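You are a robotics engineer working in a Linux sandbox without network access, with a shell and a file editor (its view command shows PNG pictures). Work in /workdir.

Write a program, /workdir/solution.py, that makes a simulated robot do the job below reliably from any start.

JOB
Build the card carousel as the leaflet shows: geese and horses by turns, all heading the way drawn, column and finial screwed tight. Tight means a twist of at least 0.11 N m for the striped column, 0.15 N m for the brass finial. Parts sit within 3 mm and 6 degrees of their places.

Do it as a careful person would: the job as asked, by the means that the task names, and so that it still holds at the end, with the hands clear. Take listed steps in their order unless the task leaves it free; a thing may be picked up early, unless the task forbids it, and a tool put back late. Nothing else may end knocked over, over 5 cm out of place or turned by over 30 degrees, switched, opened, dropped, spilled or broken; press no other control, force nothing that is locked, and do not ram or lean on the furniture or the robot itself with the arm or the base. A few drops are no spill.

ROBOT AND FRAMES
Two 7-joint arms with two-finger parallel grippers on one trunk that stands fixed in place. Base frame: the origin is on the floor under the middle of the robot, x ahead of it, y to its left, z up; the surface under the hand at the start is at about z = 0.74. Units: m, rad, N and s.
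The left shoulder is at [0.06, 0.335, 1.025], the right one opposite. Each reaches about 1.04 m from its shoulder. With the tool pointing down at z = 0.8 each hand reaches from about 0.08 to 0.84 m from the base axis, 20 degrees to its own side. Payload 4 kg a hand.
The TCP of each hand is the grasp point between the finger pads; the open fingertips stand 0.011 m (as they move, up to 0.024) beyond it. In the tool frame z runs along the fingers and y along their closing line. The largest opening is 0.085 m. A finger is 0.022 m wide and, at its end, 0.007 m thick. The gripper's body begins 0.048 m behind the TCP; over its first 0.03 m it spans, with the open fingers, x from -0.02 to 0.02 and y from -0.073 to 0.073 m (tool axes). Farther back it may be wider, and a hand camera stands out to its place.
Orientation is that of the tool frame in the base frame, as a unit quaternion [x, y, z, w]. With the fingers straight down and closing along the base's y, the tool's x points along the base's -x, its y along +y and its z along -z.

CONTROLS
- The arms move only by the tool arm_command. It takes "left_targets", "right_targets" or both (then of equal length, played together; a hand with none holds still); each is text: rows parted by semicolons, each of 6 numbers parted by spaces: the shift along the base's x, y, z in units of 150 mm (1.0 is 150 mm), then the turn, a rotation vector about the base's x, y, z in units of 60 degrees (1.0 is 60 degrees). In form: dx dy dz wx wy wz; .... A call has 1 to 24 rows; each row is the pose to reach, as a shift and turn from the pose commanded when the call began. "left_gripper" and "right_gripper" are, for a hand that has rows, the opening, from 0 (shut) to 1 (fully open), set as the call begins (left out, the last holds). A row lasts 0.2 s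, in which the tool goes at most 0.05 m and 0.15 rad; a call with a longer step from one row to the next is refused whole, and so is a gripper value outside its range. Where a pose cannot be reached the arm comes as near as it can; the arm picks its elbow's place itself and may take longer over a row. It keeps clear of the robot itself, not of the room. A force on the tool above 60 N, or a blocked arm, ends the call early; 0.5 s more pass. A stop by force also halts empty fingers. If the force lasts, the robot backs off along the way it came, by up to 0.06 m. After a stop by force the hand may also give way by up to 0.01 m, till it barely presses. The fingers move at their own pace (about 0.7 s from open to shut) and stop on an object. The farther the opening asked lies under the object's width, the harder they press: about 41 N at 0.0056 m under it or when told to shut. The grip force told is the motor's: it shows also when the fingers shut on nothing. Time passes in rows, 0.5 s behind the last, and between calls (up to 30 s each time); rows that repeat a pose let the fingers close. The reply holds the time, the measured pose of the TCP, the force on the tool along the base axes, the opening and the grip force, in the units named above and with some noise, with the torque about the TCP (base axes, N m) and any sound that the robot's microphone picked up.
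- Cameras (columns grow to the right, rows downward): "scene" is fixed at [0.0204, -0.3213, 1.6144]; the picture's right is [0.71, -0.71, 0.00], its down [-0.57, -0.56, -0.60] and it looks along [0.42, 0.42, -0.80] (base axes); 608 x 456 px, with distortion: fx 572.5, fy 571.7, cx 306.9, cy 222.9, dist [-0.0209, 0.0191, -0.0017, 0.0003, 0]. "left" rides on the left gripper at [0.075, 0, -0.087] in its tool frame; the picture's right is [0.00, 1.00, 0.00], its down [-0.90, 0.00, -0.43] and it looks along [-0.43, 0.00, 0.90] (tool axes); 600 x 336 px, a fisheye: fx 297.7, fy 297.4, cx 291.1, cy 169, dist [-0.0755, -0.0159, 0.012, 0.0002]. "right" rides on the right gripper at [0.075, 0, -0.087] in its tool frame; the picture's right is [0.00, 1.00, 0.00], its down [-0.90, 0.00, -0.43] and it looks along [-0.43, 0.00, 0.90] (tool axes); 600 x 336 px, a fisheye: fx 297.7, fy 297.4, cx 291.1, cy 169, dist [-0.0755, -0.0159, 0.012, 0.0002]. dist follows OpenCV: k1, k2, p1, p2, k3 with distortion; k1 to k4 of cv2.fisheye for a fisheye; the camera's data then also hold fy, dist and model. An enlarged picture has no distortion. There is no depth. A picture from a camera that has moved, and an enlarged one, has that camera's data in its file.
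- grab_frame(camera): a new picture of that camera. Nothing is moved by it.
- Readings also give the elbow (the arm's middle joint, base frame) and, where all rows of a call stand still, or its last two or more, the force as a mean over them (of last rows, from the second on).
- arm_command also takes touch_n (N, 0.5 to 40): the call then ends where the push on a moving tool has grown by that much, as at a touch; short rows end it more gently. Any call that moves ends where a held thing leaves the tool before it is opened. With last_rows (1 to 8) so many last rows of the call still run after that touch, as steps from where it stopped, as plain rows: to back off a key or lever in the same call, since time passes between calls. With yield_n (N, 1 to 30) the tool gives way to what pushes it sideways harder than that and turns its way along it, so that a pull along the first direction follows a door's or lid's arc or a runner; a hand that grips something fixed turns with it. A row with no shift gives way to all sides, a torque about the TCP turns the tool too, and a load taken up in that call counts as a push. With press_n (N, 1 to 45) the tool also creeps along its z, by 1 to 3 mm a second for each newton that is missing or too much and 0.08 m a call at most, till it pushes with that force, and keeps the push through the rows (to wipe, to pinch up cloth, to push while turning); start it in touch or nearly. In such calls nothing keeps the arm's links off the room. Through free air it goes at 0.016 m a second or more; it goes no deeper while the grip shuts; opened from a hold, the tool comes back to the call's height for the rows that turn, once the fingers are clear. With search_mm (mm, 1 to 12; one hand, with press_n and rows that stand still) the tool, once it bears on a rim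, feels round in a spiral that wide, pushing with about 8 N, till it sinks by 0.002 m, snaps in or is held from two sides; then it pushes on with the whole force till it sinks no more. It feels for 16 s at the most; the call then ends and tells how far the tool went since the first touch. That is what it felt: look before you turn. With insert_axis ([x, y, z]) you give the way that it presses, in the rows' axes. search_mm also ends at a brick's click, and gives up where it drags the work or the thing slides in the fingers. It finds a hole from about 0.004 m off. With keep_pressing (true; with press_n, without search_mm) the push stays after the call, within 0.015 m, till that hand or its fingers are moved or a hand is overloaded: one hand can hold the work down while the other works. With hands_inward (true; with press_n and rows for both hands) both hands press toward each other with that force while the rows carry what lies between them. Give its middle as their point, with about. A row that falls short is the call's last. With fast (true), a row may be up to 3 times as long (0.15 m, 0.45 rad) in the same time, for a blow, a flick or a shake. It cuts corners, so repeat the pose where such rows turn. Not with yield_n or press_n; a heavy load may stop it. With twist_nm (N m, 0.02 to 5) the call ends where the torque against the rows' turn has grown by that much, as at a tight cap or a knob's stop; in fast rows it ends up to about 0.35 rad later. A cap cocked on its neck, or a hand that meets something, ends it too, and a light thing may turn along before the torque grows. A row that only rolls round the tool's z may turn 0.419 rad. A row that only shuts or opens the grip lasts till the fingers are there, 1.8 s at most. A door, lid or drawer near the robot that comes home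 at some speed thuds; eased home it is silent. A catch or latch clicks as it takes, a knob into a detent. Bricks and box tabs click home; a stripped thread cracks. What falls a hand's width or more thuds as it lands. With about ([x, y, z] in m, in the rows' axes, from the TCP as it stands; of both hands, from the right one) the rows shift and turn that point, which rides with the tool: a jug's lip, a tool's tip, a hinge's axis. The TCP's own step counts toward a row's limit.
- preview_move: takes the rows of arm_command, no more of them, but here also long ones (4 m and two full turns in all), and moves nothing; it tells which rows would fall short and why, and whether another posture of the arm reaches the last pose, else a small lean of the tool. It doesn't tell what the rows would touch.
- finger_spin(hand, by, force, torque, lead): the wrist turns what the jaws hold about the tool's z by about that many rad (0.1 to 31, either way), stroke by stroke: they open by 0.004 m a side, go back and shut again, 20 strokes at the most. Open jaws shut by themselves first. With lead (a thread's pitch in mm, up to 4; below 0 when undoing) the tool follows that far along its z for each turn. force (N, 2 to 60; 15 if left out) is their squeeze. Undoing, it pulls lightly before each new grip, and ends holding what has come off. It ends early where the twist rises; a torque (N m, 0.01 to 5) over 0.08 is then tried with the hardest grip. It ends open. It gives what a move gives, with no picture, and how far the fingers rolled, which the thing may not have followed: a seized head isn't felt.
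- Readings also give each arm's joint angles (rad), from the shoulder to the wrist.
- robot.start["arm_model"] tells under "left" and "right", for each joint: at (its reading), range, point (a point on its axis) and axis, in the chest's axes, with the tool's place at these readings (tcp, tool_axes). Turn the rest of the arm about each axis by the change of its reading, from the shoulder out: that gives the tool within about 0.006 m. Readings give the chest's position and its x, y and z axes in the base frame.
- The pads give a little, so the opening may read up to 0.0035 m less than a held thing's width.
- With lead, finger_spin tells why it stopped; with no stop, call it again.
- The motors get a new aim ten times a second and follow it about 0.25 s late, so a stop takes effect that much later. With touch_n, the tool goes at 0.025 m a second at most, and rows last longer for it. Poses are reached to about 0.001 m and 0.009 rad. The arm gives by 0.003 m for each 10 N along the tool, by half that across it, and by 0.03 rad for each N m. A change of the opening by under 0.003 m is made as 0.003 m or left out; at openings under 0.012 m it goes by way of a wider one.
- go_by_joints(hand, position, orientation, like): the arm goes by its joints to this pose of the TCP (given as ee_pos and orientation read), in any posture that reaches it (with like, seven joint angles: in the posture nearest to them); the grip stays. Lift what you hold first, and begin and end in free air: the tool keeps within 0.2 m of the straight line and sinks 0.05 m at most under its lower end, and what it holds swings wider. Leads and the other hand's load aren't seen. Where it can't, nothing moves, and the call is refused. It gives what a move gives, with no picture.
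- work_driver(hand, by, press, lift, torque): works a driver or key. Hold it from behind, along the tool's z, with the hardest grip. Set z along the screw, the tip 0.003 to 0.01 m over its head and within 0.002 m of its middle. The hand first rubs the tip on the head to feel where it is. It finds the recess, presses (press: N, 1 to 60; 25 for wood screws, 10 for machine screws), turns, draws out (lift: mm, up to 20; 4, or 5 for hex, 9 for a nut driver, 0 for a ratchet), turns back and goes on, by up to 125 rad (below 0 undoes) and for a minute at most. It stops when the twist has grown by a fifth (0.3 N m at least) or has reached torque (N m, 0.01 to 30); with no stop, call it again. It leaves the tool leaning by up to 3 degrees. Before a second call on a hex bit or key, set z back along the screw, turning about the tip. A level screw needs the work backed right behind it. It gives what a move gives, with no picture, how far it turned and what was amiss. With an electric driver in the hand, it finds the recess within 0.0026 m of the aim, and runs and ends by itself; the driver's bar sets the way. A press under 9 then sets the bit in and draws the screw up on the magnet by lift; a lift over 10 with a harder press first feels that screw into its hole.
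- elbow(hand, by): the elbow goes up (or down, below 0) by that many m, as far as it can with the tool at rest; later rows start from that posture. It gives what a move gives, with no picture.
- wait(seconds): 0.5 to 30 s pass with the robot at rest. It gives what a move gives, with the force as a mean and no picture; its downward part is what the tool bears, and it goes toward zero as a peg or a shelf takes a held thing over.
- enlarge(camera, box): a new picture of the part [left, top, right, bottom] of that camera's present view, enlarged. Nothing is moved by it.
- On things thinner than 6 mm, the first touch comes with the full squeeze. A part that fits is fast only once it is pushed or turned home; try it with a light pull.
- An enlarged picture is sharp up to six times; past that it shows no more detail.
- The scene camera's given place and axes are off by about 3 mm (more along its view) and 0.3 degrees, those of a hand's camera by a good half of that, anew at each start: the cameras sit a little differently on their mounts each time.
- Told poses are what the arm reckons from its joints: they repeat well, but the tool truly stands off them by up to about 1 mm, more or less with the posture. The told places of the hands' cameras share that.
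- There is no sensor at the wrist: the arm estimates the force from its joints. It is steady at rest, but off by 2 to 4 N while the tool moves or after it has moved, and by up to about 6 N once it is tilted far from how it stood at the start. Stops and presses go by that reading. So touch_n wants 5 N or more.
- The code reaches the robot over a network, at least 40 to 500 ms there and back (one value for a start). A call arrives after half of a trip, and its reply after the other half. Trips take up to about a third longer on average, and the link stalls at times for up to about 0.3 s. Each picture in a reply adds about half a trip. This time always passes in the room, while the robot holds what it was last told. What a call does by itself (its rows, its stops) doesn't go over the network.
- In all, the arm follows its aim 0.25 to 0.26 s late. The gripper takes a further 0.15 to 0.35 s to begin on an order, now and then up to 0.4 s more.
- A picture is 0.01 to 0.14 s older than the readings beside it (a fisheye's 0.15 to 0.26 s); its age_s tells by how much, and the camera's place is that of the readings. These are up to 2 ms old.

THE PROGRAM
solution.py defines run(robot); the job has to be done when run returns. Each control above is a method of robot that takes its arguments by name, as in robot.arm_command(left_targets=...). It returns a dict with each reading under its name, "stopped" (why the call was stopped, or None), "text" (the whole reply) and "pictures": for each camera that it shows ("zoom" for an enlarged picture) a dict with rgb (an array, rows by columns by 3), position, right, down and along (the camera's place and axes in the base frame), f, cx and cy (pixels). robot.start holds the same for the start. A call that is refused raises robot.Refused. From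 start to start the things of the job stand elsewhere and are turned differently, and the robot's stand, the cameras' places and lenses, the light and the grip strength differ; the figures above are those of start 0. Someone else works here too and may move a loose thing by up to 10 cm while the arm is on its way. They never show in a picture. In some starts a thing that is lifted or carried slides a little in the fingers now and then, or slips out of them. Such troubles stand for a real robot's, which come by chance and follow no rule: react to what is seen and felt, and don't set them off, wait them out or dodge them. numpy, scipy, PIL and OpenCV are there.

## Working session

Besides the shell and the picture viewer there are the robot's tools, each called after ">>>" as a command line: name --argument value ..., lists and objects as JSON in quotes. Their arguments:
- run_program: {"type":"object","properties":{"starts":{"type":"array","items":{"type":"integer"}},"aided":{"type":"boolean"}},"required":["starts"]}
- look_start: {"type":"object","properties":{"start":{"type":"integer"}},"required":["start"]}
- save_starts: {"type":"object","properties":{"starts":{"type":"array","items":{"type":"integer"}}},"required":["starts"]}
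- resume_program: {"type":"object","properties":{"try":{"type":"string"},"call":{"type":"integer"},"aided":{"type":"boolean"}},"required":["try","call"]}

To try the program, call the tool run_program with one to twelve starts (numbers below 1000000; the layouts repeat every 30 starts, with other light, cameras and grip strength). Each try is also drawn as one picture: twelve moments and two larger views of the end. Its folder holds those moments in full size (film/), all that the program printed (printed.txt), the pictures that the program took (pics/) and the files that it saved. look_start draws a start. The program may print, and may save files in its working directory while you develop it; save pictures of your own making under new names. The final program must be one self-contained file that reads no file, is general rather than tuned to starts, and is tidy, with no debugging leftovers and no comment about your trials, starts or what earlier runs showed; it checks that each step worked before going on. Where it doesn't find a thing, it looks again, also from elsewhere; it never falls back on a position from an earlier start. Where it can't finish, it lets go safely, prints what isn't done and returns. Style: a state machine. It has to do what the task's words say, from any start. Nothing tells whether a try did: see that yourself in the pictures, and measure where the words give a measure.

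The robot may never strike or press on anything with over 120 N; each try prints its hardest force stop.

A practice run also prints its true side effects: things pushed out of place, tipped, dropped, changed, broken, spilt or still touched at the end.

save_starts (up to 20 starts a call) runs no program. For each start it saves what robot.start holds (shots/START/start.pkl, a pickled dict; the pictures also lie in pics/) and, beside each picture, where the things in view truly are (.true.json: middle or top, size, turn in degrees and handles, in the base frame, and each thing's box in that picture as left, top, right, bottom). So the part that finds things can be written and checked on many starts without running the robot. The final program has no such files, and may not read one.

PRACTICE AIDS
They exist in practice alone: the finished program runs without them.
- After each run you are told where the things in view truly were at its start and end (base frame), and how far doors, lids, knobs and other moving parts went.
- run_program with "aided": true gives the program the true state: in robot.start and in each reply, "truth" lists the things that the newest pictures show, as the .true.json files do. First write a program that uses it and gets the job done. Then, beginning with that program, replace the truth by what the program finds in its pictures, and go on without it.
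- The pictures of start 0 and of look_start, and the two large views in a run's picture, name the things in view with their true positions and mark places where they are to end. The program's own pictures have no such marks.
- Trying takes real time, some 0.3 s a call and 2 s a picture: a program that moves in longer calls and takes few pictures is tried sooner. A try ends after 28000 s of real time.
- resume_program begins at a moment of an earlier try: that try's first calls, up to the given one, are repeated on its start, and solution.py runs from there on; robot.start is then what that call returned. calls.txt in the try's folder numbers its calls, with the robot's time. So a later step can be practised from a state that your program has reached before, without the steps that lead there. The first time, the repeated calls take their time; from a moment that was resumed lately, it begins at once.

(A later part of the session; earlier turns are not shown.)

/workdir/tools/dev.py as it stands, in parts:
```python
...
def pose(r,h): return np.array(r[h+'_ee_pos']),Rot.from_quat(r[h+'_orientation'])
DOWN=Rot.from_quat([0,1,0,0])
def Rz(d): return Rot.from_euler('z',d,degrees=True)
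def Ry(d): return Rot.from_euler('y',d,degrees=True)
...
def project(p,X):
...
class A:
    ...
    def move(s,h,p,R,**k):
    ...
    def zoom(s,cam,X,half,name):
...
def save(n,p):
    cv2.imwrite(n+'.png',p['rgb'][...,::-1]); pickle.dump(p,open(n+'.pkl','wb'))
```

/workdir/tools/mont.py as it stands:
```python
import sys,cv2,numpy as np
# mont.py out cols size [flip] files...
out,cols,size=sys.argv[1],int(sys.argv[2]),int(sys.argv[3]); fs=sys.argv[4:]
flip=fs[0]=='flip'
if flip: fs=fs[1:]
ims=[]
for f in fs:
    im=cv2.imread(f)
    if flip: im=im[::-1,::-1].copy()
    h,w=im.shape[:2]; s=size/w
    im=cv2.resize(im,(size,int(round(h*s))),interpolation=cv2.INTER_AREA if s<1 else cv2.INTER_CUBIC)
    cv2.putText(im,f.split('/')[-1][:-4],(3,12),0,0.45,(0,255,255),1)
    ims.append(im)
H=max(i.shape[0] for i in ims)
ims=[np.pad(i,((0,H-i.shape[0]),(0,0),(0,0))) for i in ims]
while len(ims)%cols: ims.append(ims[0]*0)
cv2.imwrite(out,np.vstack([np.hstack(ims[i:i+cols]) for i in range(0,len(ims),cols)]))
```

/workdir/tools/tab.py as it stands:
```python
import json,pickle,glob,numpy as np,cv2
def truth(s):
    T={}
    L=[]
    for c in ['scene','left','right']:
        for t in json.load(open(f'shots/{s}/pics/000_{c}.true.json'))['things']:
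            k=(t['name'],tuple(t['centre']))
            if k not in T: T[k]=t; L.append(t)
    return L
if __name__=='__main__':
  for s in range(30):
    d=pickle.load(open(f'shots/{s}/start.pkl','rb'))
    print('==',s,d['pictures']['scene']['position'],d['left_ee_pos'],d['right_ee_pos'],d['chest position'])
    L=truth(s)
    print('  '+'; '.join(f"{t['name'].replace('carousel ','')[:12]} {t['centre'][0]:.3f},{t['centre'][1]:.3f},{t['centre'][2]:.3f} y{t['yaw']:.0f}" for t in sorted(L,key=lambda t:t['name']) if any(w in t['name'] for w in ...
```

View /workdir/out/m.png

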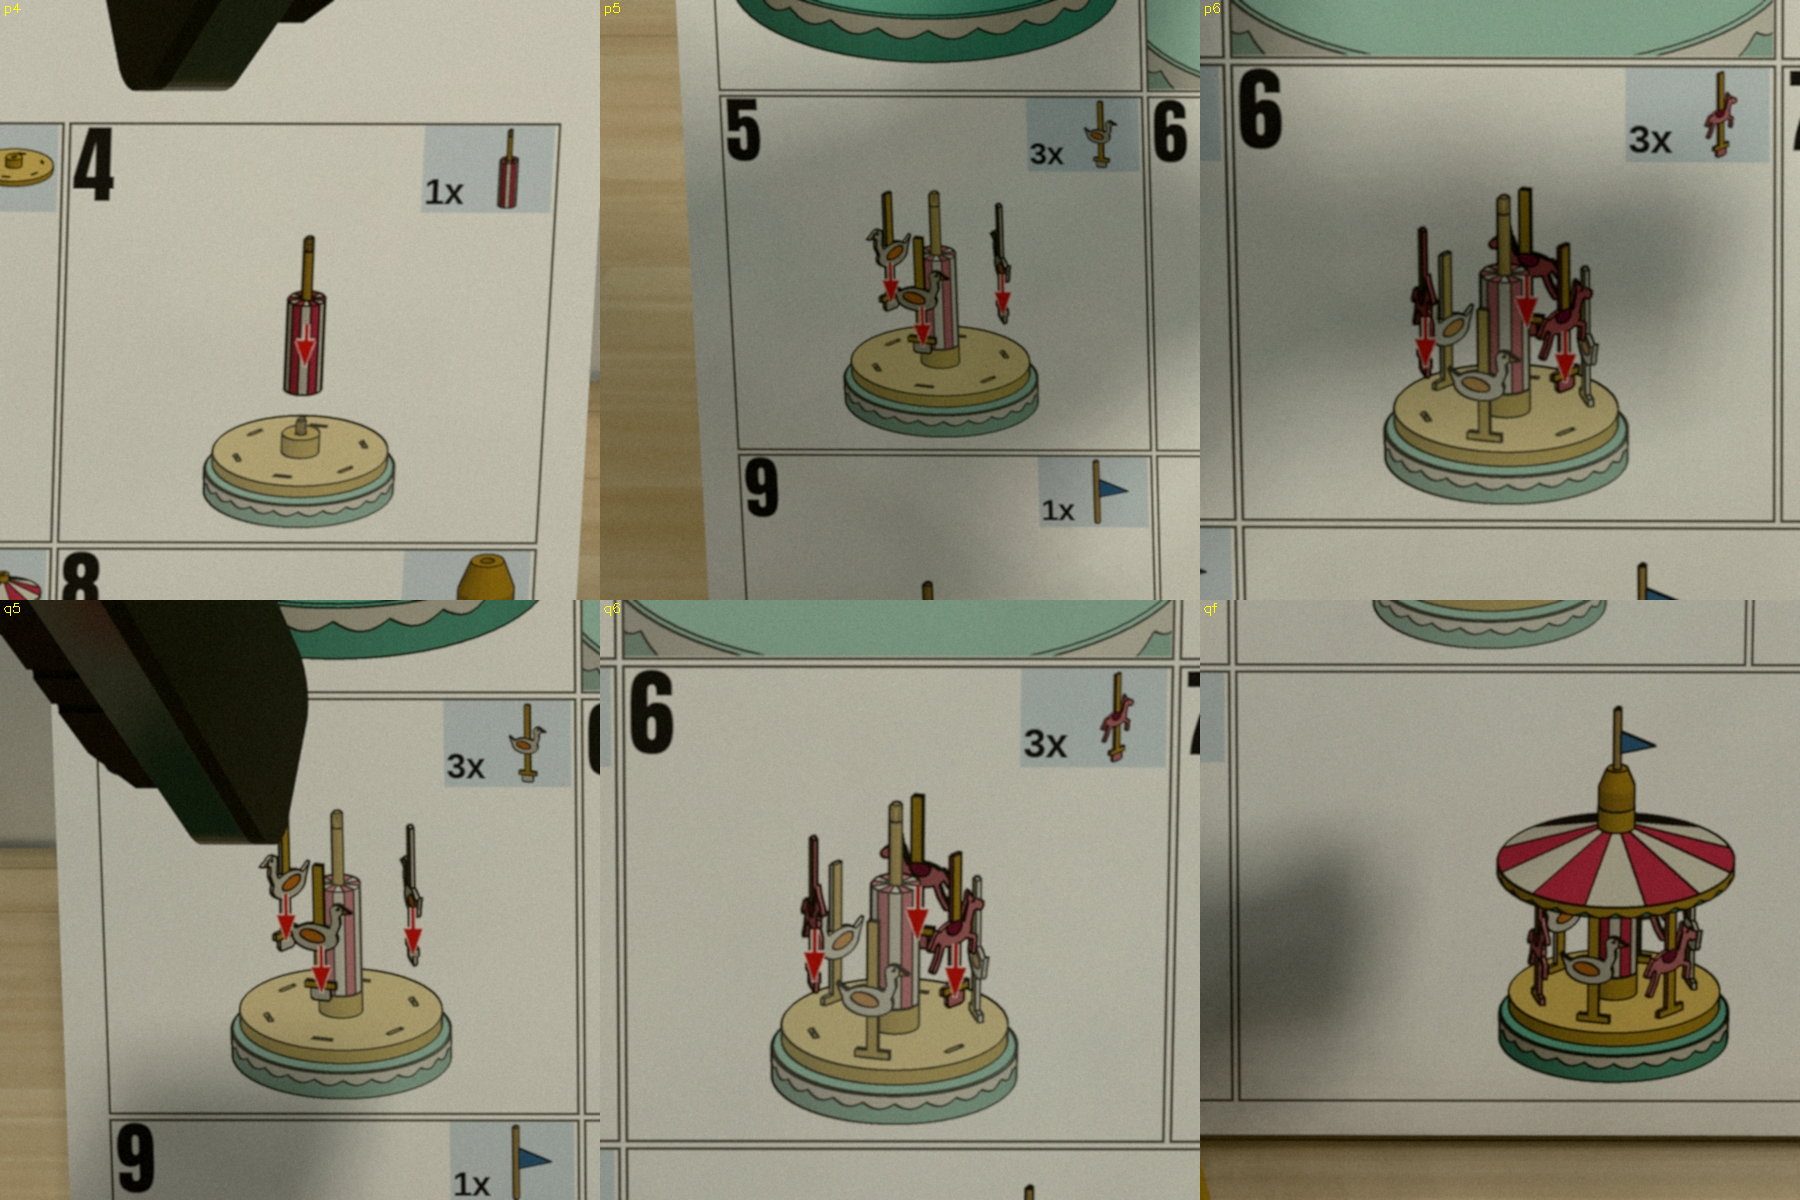

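```bash
cd /workdir; cat > solution.py <<'E'
import sys; sys.path.insert(0,'/workdir/tools')
from dev import *
def run(robot):
    a=A(robot)
    T={t['name']+('' if 'goose' not in t['name'] and 'horse' not in t['name'] else str(i)):np.array(t['centre']) for i,t in enumerate(robot.start['truth'])}
    print(robot.start['truth'])
    B=T['carousel base']
    # low side views with the right hand
    R=Ry(-45)*DOWN
    r=a.move('right',B+[-0.17,-0.23,0.2],R)
    r=a.move('right',B+[-0.17,-0.20,0.10],R)
    a.zoom('right',[B+[-0.025,-0.155,0.02],B+[-0.025,-0.23,0.02],B],70,['goose','horse','base'])
    r=a.move('right',B+[-0.22,-0.20,0.07],R)
    a.zoom('right',[T['pennant flag'],T['brass finial']],50,['flag','finial'])
    r=a.move('right',B+[-0.17,-0.23,0.25],R)
    r=a.move('left',T['plastic washer']+[-0.0,0,0.2],R)
    r=a.move('left',T['plastic washer']+[-0.04,0,0.09],R)
    a.zoom('left',[T['plastic washer'],T['carousel deck'],T['striped canopy'],T['striped column']],50,['washer','deck','canopy','column'])
    r=a.move('left',T['plastic washer']+[0.05,0,0.15],DOWN)
    a.zoom('left',[T['plastic washer']],40,['washer2'])
    r=a.move('left',T['carousel deck']+[0.0,0,0.15],DOWN)
    a.zoom('left',[T['carousel deck']],110,['deck2'])
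    r=a.move('left',T['striped canopy']+[0.0,0,0.15],DOWN)
    a.zoom('left',[T['striped canopy']],110,['canopy2'])
E
```

```text
(no output)
```

>>> run_program --starts '[10]' --aided true

```text
start 10: the program ran to its end; ended at 30 s after 27 calls; force stops 0; side effects: none; picture: runs/006_start10/film.png
truly, at the start (base frame, m): carousel base middle [0.563, -0.078, 0.78], turned -94.0 degrees; plastic washer middle [0.407, 0.067, 0.759], turned -94.0 degrees; carousel deck middle [0.444, 0.185, 0.762], turned -94.0 degrees; carousel goose middle [0.528, -0.231, 0.801], turned -94.0 degrees; carousel horse middle [0.524, -0.306, 0.801], turned -94.0 degrees; carousel goose middle [0.599, -0.386, 0.801], turned -94.0 degrees; carousel horse middle [0.608, -0.236, 0.801], turned -94.0 degrees; carousel goose middle [0.604, -0.311, 0.801], turned -94.0 degrees; carousel horse middle [0.519, -0.381, 0.801], turned -94.0 degrees; striped canopy middle [0.607, 0.185, 0.773], turned -94.0 degrees; pennant flag middle [0.413, -0.322, 0.777], turned -94.0 degrees; striped column middle [0.685, 0.015, 0.764], turned 9.0 degrees; brass finial middle [0.407, -0.255, 0.762], turned -73.0 degrees; carousel project board middle [0.508, -0.075, 0.751], turned -94.0 degrees; carousel leaflet middle [0.832, -0.095, 0.873], turned -94.0 degrees
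truly, at the end (base frame, m): carousel base middle [0.563, -0.078, 0.78], turned -94.0 degrees; plastic washer middle [0.407, 0.067, 0.759], turned -94.0 degrees; carousel deck middle [0.444, 0.185, 0.762], turned -94.0 degrees; carousel goose middle [0.528, -0.231, 0.801], turned -94.0 degrees; carousel horse middle [0.524, -0.306, 0.801], turned -94.0 degrees; carousel goose middle [0.599, -0.386, 0.801], turned -94.0 degrees; carousel horse middle [0.608, -0.236, 0.801], turned -94.0 degrees; carousel goose middle [0.604, -0.311, 0.801], turned -94.0 degrees; carousel horse middle [0.519, -0.381, 0.801], turned -94.0 degrees; striped canopy middle [0.607, 0.185, 0.773], turned -94.0 degrees; pennant flag middle [0.413, -0.322, 0.777], turned -94.0 degrees; striped column middle [0.685, 0.015, 0.764], turned 9.0 degrees; brass finial middle [0.407, -0.255, 0.762], turned -73.0 degrees; carousel project board middle [0.508, -0.075, 0.751], turned -94.0 degrees; carousel leaflet middle [0.832, -0.095, 0.873], turned -94.0 degrees
[{'name': 'carousel base', 'centre': [0.563, -0.078, 0.78], 'size': [0.152, 0.152, 0.063], 'yaw': -94.0, 'tilt': 0, 'foot_top_z': [0.749, 0.812]}, {'name': 'plastic washer', 'centre': [0.407, 0.067, 0.759], 'size': [0.032, 0.032, 0.004], 'yaw': -94.0, 'tilt': 0, 'foot_top_z': [0.757, 0.761]}, {'name': 'carousel deck', 'centre': [0.444, 0.185, 0.762], 'size': [0.14, 0.14, 0.026], 'yaw': -94.0, 'tilt': 0, 'foot_top_z': [0.749, 0.775]}, {'name': 'carousel goose', 'centre': [0.528, -0.231, 0.801], 'size': [0.046, 0.003, 0.102], 'yaw': -94.0, 'tilt': 0, 'foot_top_z': [0.75, 0.852]}, {'name': 'carousel horse', 'centre': [0.524, -0.306, 0.801], 'size': [0.046, 0.003, 0.102], 'yaw': -94.0, 'tilt': 0, 'foot_top_z': [0.75, 0.852]}, {'name': 'carousel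 goose', 'centre': [0.599, -0.386, 0.801], 'size': [0.046, 0.003, 0.102], 'yaw': -94.0, 'tilt': 0, 'foot_top_z': [0.75, 0.852]}, {'name': 'carousel horse', 'centre': [0.608, -0.236, 0.801], 'size': [0.046, 0.003, 0.102], 'yaw': -94.0, 'tilt': 0, 'foot_top_z': [0.75, 0.852]}, {'name': 'carousel goose', 'centre': [0.604, -0.311, 0.801], 'size': [0.046, 0.003, 0.102], 'yaw': -94.0, 'tilt': 0, 'foot_top_z': [0.75, 0.852]}, {'name': 'carousel horse', 'centre': [0.519, -0.381, 0.801], 'size': [0.046, 0.003, 0.102], 'yaw': -94.0, 'tilt': 0, 'foot_top_z': [0.75, 0.852]}, {'name': 'striped canopy', 'centre': [0.607, 0.185, 0.773], 'size': [0.156, 0.156, 0.048], 'yaw': -94.0, 'tilt': 0, 'foot_top_z': [0.749, 0.797]}, {'name': 'pennant flag', 'centre': [0.413, -0.322, 0.777], 'size': [0.028, 0.005, 0.057], 'yaw': -94.0, 'tilt': 2, 'foot_top_z': [0.748, 0.806]}, {'name': 'striped column', 'centre': [0.685, 0.015, 0.764], 'size': [0.03, 0.03, 0.131], 'yaw': 9.0, 'tilt': 90, 'foot_top_z': [0.749, 0.779]}, {'name': 'brass finial', 'centre': [0.407, -0.255, 0.762], 'size': [0.024, 0.024, 0.027], 'yaw': -73.0, 'tilt': 0, 'foot_top_z': [0.749, 0.776]}, {'name': 'carousel project board', 'centre': [0.508, -0.075, 0.751], 'size': [0.78, 0.33, 0.023], 'yaw': -94.0, 'tilt': 0, 'foot_top_z': [0.74, 0.763]}, {'name': 'carousel leaflet', 'centre': [0.832, -0.095, 0.873], 'size': [0.42, 0.193, 0.265], 'yaw': -94.0, 'tilt': 0, 'foot_top_z': [0.74, 1.005]}]
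move right [ 0.393 -0.308  0.98 ] [ 0.3987 -0.3053  0.9869] None
move right [ 0.393 -0.278  0.88 ] [ 0.3991 -0.3046  0.9849] None
move right [ 0.343 -0.278  0.85 ] [ 0.3989 -0.3044  0.9841] None
```

```bash
cd /workdir/runs/006_start10; ls; python3 ../../tools/mont.py ../../out/m.png 4 450 flip goose.png horse.png base.png flag.png finial.png washer.png deck.png canopy.png column.png washer2.png deck2.png canopy2.png
```

```text
base.pkl
base.png
calls.txt
canopy.pkl
canopy.png
canopy2.pkl
canopy2.png
column.pkl
column.png
deck.pkl
deck.png
deck2.pkl
deck2.png
film
film.png
finial.pkl
finial.png
flag.pkl
flag.png
goose.pkl
goose.png
horse.pkl
horse.png
pics
printed.txt
solution.py
washer.pkl
washer.png
washer2.pkl
washer2.png
```

View /workdir/out/m.png

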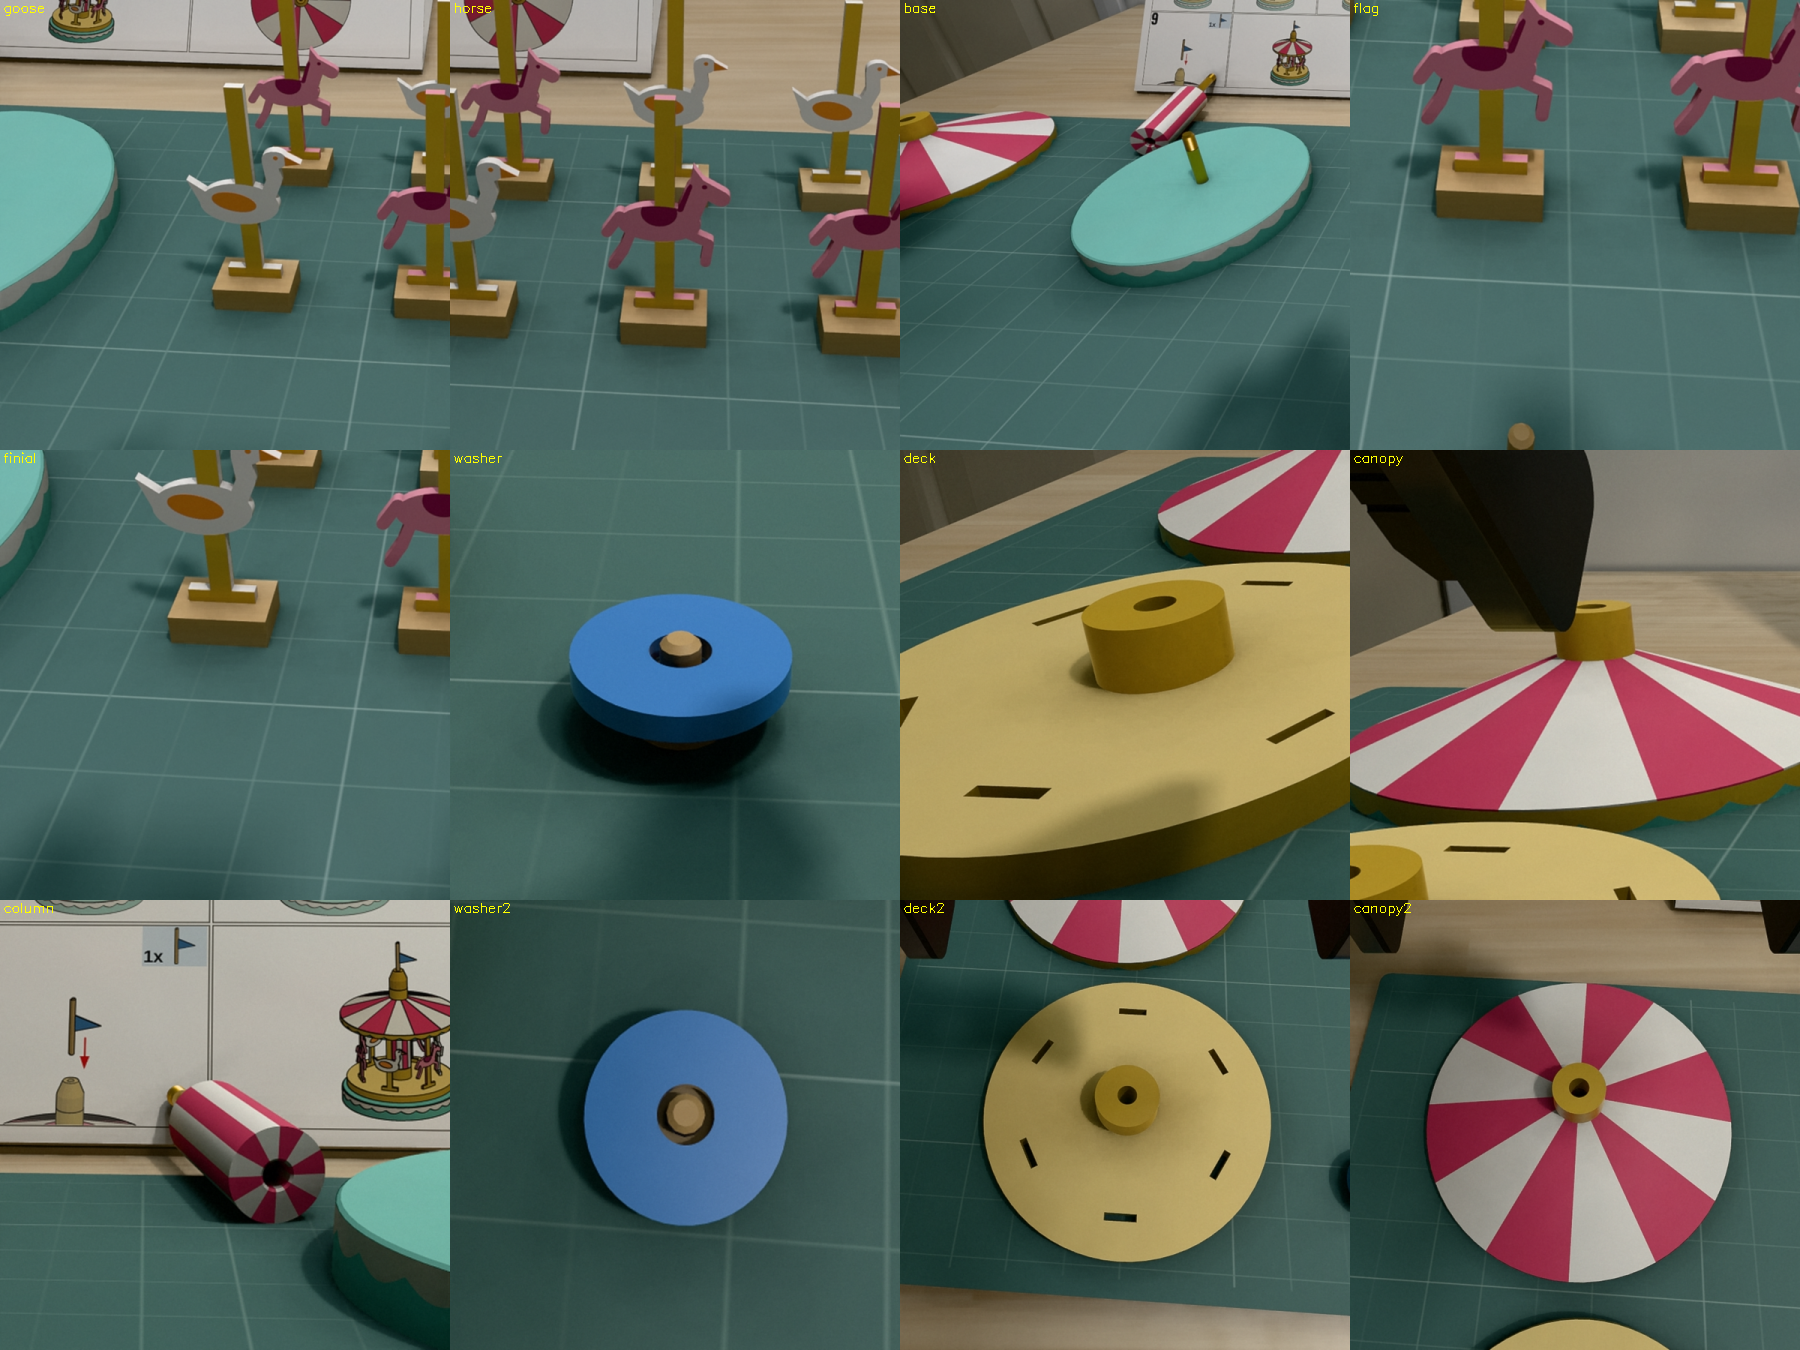

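```bash
cd /workdir
cat >> tools/dev.py <<'E'
def ori(yaw,tilt=0): return Rz(yaw)*Ry(-tilt)*DOWN   # tilt>0 leans toward the camera side
class H:
    """one hand with unwrapped yaw"""
    def __init__(s,robot,h,log): s.robot=robot; s.h=h; s.yaw=0; s.tilt=0; s.r=robot.start; s.log=log
    @property
    def p(s): return np.array(s.r[s.h+'_ee_pos'])
    def move(s,p,yaw=None,tilt=None,step=0.04,**k):
        yaw=s.yaw if yaw is None else yaw; tilt=s.tilt if tilt is None else tilt
        p=np.array(p,float); p0=s.p
        n=int(max(np.linalg.norm(p-p0)/step,np.hypot(yaw-s.yaw,tilt-s.tilt)/7.5))+1
        P=[(p0+(p-p0)*i/n,ori(s.yaw+(yaw-s.yaw)*i/n,s.tilt+(tilt-s.tilt)*i/n)) for i in range(1,n+1)]
        P.append(P[-1])
        while P:
            a,R0=pose(s.r,s.h); c=P[:20]; P=P[20:]
            rows=[np.r_[(q-a)/0.15,(R*R0.inv()).as_rotvec()/np.radians(60)] for q,R in c]
            s.r=s.robot.arm_command(**{s.h+'_targets':';'.join(' '.join('%.5f'%v for v in r) for r in rows)},**k)
            if s.r['stopped']: break
        s.yaw,s.tilt=yaw,tilt
        a,R0=pose(s.r,s.h)
        print(s.h,'move',p.round(4),yaw,tilt,'err',((a-p)*1000).round(1),np.degrees((R0*ori(yaw,tilt).inv()).as_rotvec()).round(1),'j',s.r[s.h+'_joint angles'],s.r['stopped'])
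    def grip(s,w):
        s.r=s.robot.arm_command(**{s.h+'_targets':'0 0 0 0 0 0',s.h+'_gripper':w/0.085})
        print(s.h,'grip',w,s.r[s.h+'_width'],s.r[s.h+'_grasp_force'])
    def cam(s):
        p0=s.robot.start['pictures'][s.h]; a,R=pose(s.r,s.h); M=R.as_matrix()
        return dict(p0,position=a+M@[0.075,0,-0.087],right=M@[0,1,0],down=M@[-0.902,0,-0.431],along=M@[-0.431,0,0.902])
    def zoom(s,X,half,name):
        u,v=project(s.cam(),np.array(X,float))[0]
        u=np.clip(u,half,600-half); v=np.clip(v,half,336-half)
        z=s.robot.enlarge(camera=s.h,box=[int(u-half),int(v-half),int(u+half),int(v+half)])['pictures']['zoom']
        z['reading']={k:v for k,v in s.r.items() if k not in('pictures','truth')}
        save(name,z); return z
    def frame(s,name):
        z=s.robot.grab_frame(camera=s.h)['pictures'][s.h]; save(name,z); return z
def things(r):
    T={}
    for t in r['truth']: T.setdefault(t['name'].split()[-1],[]).append(np.array(t['centre']))
    return {k:v[0] if len(v)==1 else v for k,v in T.items()}
E
cat > solution.py <<'E'
import sys; sys.path.insert(0,'/workdir/tools')
from dev import *
def run(robot):
    T=things(robot.start); L=H(robot,'left',[]); R=H(robot,'right',[])
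    B=T['base']; D=T['deck']
    R.move([0.42,-0.38,1.05])
    i=0
    for yaw,tilt,h in [(0,0,0.14),(60,0,0.14),(120,0,0.14),(180,0,0.14),(240,0,0.14),(300,0,0.14),(270,25,0.12),(180,25,0.12),(90,25,0.12),(90,-15,0.12),(90,0,0.22),(90,0,0.09)]:
        L.move(D+[0,0,h],yaw,tilt); L.zoom(D,115,'d%02d'%i); i+=1
    L.move(D+[0,0,0.14],90,0)
    for n in ['washer','canopy','base']:
        X=T[n]
        for j,(yaw,tilt) in enumerate([(90,0),(20,30)]):
            L.move(X+[0,0,0.15],yaw,tilt); L.zoom(X,50 if n=='washer' else 120,n+str(j))
            if n!='washer': L.zoom(X+[0,0,0.025],50,n+'c'+str(j))
    L.move(T['column']+[-0.03,0,0.16],20,10); L.zoom(T['column'],110,'column0')
    L.move(T['column']+[-0.03,0,0.16],90,10); L.zoom(T['column'],110,'column1')
    # the left camera looks sideways at the right gripper and at the small parts
    L.move([B[0]-0.12,B[1]+0.05,0.95],90,0)
    L.move([B[0]-0.12,B[1]+0.05,0.95],-90+360-0,0)
    L.move([B[0]-0.14,B[1]+0.03,0.87],270,55)
    L.frame('side'); L.zoom(T['finial'],50,'finial0'); L.zoom(T['flag'],50,'flag0')
    L.move([B[0]-0.14,B[1]+0.1,0.95],270,65)
    R.move([B[0]-0.14,B[1]-0.15,0.93],0,0); L.zoom(R.p+[0,0,0.07],150,'g_open_side')
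    R.move(R.p,-90,0); L.zoom(R.p+[0,0,0.07],150,'g_open')
    R.grip(0.0); L.zoom(R.p+[0,0,0.04],90,'g_shut'); R.frame('r_shut')
    R.grip(0.03); L.zoom(R.p+[0,0,0.04],90,'g_30'); R.grip(0.085)
    L.move([B[0]-0.14,B[1]+0.3,1.0],270,0)
    for n in ['finial','flag']:
        for j,(yaw,tilt) in enumerate([(-90,0),(0,20),(-180,20)]):
            R.move(T[n]+[0,0,0.14],yaw,tilt); R.zoom(T[n],50,n+str(j+1))
    for n in ['goose','horse']:
        X=min(T[n],key=lambda p:p[0]-0.1*p[1])
        R.move(X+[0,0,0.15],-10,0)
        R.move(X+[-0.02,0,0.10],-10,35); R.zoom(X,90,n+'0')
E
```

```text
(no output)
```

>>> run_program --starts '[10]' --aided true

```text
start 10: the program ran to its end; ended at 155 s after 86 calls; force stops 0; side effects: none; picture: runs/007_start10/film.png
truly, at the start (base frame, m): carousel base middle [0.563, -0.078, 0.78], turned -94.0 degrees; plastic washer middle [0.407, 0.067, 0.759], turned -94.0 degrees; carousel deck middle [0.444, 0.185, 0.762], turned -94.0 degrees; carousel goose middle [0.528, -0.231, 0.801], turned -94.0 degrees; carousel horse middle [0.524, -0.306, 0.801], turned -94.0 degrees; carousel goose middle [0.599, -0.386, 0.801], turned -94.0 degrees; carousel horse middle [0.608, -0.236, 0.801], turned -94.0 degrees; carousel goose middle [0.604, -0.311, 0.801], turned -94.0 degrees; carousel horse middle [0.519, -0.381, 0.801], turned -94.0 degrees; striped canopy middle [0.607, 0.185, 0.773], turned -94.0 degrees; pennant flag middle [0.413, -0.322, 0.777], turned -94.0 degrees; striped column middle [0.685, 0.015, 0.764], turned 9.0 degrees; brass finial middle [0.407, -0.255, 0.762], turned -73.0 degrees; carousel project board middle [0.508, -0.075, 0.751], turned -94.0 degrees; carousel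 leaflet middle [0.832, -0.095, 0.873], turned -94.0 degrees
truly, at the end (base frame, m): carousel base middle [0.563, -0.078, 0.78], turned -94.0 degrees; plastic washer middle [0.407, 0.067, 0.759], turned -94.0 degrees; carousel deck middle [0.44, 0.215, 0.762], turned -93.0 degrees; carousel goose middle [0.528, -0.231, 0.801], turned -94.0 degrees; carousel horse middle [0.524, -0.306, 0.801], turned -94.0 degrees; carousel goose middle [0.599, -0.386, 0.801], turned -94.0 degrees; carousel horse middle [0.608, -0.236, 0.801], turned -94.0 degrees; carousel goose middle [0.604, -0.311, 0.801], turned -94.0 degrees; carousel horse middle [0.519, -0.381, 0.801], turned -94.0 degrees; striped canopy middle [0.607, 0.185, 0.773], turned -94.0 degrees; pennant flag middle [0.413, -0.322, 0.777], turned -94.0 degrees; striped column middle [0.685, 0.015, 0.764], turned 43.0 degrees; brass finial middle [0.407, -0.255, 0.762], turned -73.0 degrees; carousel project board middle [0.508, -0.075, 0.751], turned -94.0 degrees; carousel leaflet middle [0.832, -0.095, 0.873], turned -94.0 degrees; battery light bar middle [0.579, -0.665, 0.757], turned -90.0 degrees
e
left move [0.655 0.015 0.924] 90 10 err [ 0.3 -0.2 -0.3] [-0.1  0.3  0.1] j [0.545, 1.192, -0.061, 0.229, 0.204, 1.815, 1.04] None
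left move [ 0.443 -0.028  0.95 ] 90 0 err [-0.3  0.3  0.5] [-0.1 -0.1  0.2] j [0.665, 0.59, -0.145, 1.365, 0.087, 1.192, 0.749] None
left move [ 0.443 -0.028  0.95 ] 270 0 err [-0.2 -0.2  0.1] [ 0.2 -0.  -0.3] j [1.1, 0.632, 0.614, 1.379, -0.365, 1.248, -2.026] None
left move [ 0.423 -0.048  0.87 ] 270 55 err [0.5 0.3 0.5] [ 0.  -0.2 -0.2] j [0.354, 0.712, 0.04, 2.077, -1.637, 0.916, -0.433] None
left move [0.423 0.022 0.95 ] 270 65 err [-0.1  0.8 -0.3] [-0.   0.1 -0.1] j [0.119, 0.609, 0.066, 2.131, -1.463, 1.182, -0.442] None
right move [ 0.423 -0.228  0.93 ] 0 0 err [ 0.   0.1 -0.1] [0.  0.3 0. ] j [-0.55, 0.642, -1.264, 1.874, 0.67, 1.148, 2.182] None
right move [ 0.423  -0.2279  0.9299] -90 0 err [ 0.2 -0.3  0.2] [0.1 0.1 0.2] j [-0.337, 0.424, -0.82, 1.887, 0.367, 0.99, 0.927] None
right grip 0.0 0.0 19.6
right grip 0.03 0.03 0.0
right grip 0.085 0.0851 0.0
left move [0.423 0.222 1.   ] 270 0 err [ 0.2 -1.   0.6] [-0.2 -0.1  0.4] j [0.574, 0.216, 0.354, 1.777, -0.086, 1.159, -1.77] None
right move [ 0.407 -0.255  0.902] -90 0 err [ 0.4 -0.1 -0.2] [ 0.1  0.1 -0.3] j [-0.408, 0.431, -0.822, 1.998, 0.405, 0.883, 0.934] None
right move [ 0.407 -0.255  0.902] 0 20 err [-0.5  0.3 -0.3] [ 0.1 -0.3  0.2] j [-0.648, 0.34, -1.152, 2.32, 0.984, 0.552, 1.887] None
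right move [ 0.407 -0.255  0.902] -180 20 err [0.4 0.6 0. ] [ 0.  -0.1  0.1] j [-0.079, 0.564, -0.361, 1.7, 0.106, 1.25, -0.314] None
right move [ 0.413 -0.322  0.917] -90 0 err [-0.8 -0.1  0.1] [-0.2  0.1  0.3] j [-0.583, 0.38, -0.787, 1.983, 0.342, 0.915, 1.196] None
right move [ 0.413 -0.322  0.917] 0 20 err [ 0.2 -0.1  0.2] [ 0.2 -0.  -0.1] j [-1.028, 0.307, -1.255, 2.299, 0.766, 0.504, 2.346] None
right move [ 0.413 -0.322  0.917] -180 20 err [ 0.  -0.3 -0.1] [0.1 0.  0.1] j [-0.232, 0.543, -0.367, 1.679, 0.15, 1.304, -0.183] None
right move [ 0.528 -0.231  0.951] -10 0 err [ 0.1 -0.4 -0.1] [ 0.2  0.2 -0.1] j [-0.407, 0.747, -1.108, 1.51, 0.674, 1.311, 2.194] None
right move [ 0.508 -0.231  0.901] -10 35 err [-0.6  0.5  0. ] [-0.2 -0.  -0.3] j [-0.045, 0.415, -0.635, 2.239, 1.552, 0.606, 1.103] None
right move [ 0.524 -0.306  0.951] -10 0 err [-0.3 -0.2 -0.2] [ 0.3 -0.1  0.2] j [-0.579, 0.698, -1.082, 1.567, 0.634, 1.262, 2.372] None
right move [ 0.504 -0.306  0.901] -10 35 err [0.5 0.4 0.3] [-0.1  0.1 -0.4] j [-0.337, 0.375, -0.675, 2.316, 1.723, 0.471, 1.129] None
```

```bash
cd /workdir/runs/007_start10; head -24 printed.txt | tail -23| cut -c1-170; python3 ../../tools/mont.py ../../out/m.png 4 450 flip g_open_side.png g_open.png g_shut.png g_30.png finial0.png flag0.png finial1.png flag2.png goose0.png horse0.png basec1.png column1.png
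```

```text
left move [0.444 0.185 0.902] 0 0 err [ 0.1  0.  -0.2] [0.  0.1 0.1] j [0.11, 0.438, -0.34, 1.838, 0.182, 0.897, 2.606] None
left move [0.444 0.185 0.902] 60 0 err [-0.1 -0.4  0.3] [ 0.   0.2 -0.2] j [0.314, 0.414, -0.061, 1.841, 0.031, 0.892, 1.707] None
left move [0.444 0.185 0.902] 120 0 err [-0.2  0.1 -0.4] [-0. -0. -0.] j [0.485, 0.408, 0.173, 1.854, -0.089, 0.887, 0.778] None
left move [0.444 0.185 0.902] 180 0 err [0.5 0.7 0.4] [ 0.   0.3 -0.1] j [0.677, 0.429, 0.445, 1.854, -0.229, 0.915, -0.126] None
left move [0.444 0.185 0.902] 240 0 err [-0.5 -0.3 -0.2] [ 0.1 -0.2  0.1] j [0.88, 0.471, 0.728, 1.871, -0.379, 0.941, -1.028] None
left move [0.444 0.185 0.902] 300 0 err [ 0.  -0.3  0.9] [-0.   0.2 -0.1] j [1.044, 0.564, 1.014, 1.869, -0.559, 1.03, -1.888] None
left move [0.444 0.185 0.882] 270 25 err [ 1.  -0.1 -0.5] [-0.1  0.1  0.2] j [0.497, 0.504, 0.641, 2.012, -0.915, 1.0, -0.859] None
left move [0.444 0.185 0.882] 180 25 err [-0.5 -0.4 -0.5] [-0.2 -0.  -0.1] j [0.483, 0.731, 0.365, 1.475, -0.312, 1.424, -0.033] None
left move [0.444 0.185 0.882] 90 25 err [-0.1  0.1  0. ] [-0.1 -0.1 -0.1] j [0.698, 0.599, 0.117, 1.703, 0.326, 1.114, 0.796] None
left move [0.444 0.185 0.882] 90 -15 err [0.3 0.7 0.6] [ 0.2 -0.1  0.3] j [0.033, 0.429, -0.178, 1.955, -0.272, 0.728, 1.573] None
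left move [0.444 0.185 0.982] 90 0 err [ 0.1 -0.3  0. ] [-0.  -0.3  0. ] j [0.295, 0.305, -0.084, 1.71, 0.03, 1.122, 1.182] None
left move [0.444 0.185 0.852] 90 0 err [-0.7  0.5 -0.7] [-0.2  0.5  0. ] j [0.291, 0.503, -0.086, 1.908, 0.054, 0.74, 1.164] None
left move [0.444 0.185 0.902] 90 0 err [ 0.6 -0.6  0.2] [-0.  -0.2  0. ] j [0.29, 0.412, -0.094, 1.847, 0.052, 0.881, 1.161] None
left move [0.407 0.067 0.909] 90 0 err [-1.4 -0.2 -0.2] [ 0.2 -0.2  0. ] j [0.578, 0.45, -0.101, 1.758, 0.059, 0.937, 0.866] None
left move [0.407 0.067 0.909] 20 30 err [1.2 0.4 0.2] [ 0.3  0.1 -0.3] j [0.874, 0.415, -0.161, 2.0, 0.843, 0.819, 1.157] None
left move [0.607 0.185 0.923] 90 0 err [-0.3  0.4 -0.3] [-0.2  0.3  0.2] j [0.216, 0.71, -0.075, 1.229, 0.049, 1.21, 1.279] None
left move [0.607 0.185 0.923] 20 30 err [ 0.1 -0.1  0.6] [-0.2  0.1 -0.3] j [0.379, 0.515, -0.106, 1.749, 0.75, 0.639, 1.773] None
left move [ 0.563 -0.078  0.93 ] 90 0 err [ 0.3 -0.9  0.4] [ 0.1 -0.1  0.2] j [0.651, 0.93, -0.089, 0.763, 0.073, 1.452, 0.853] None
left move [ 0.563 -0.078  0.93 ] 20 30 err [-0.3  0.8 -0.9] [ 0.1 -0.  -0.2] j [0.869, 0.782, -0.079, 1.208, 0.639, 1.079, 1.587] None
left move [0.655 0.015 0.924] 20 10 err [-0.2 -0.1 -0.1] [-0.1 -0.3 -0. ] j [0.449, 0.913, -0.271, 0.859, 0.372, 1.297, 2.101] None
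left move [0.655 0.015 0.924] 90 10 err [ 0.3 -0.2 -0.3] [-0.1  0.3  0.1] j [0.545, 1.192, -0.061, 0.229, 0.204, 1.815, 1.04] None
left move [ 0.443 -0.028  0.95 ] 90 0 err [-0.3  0.3  0.5] [-0.1 -0.1  0.2] j [0.665, 0.59, -0.145, 1.365, 0.087, 1.192, 0.749] None
left move [ 0.443 -0.028  0.95 ] 270 0 err [-0.2 -0.2  0.1] [ 0.2 -0.  -0.3] j [1.1, 0.632, 0.614, 1.379, -0.365, 1.248, -2.026] None
```

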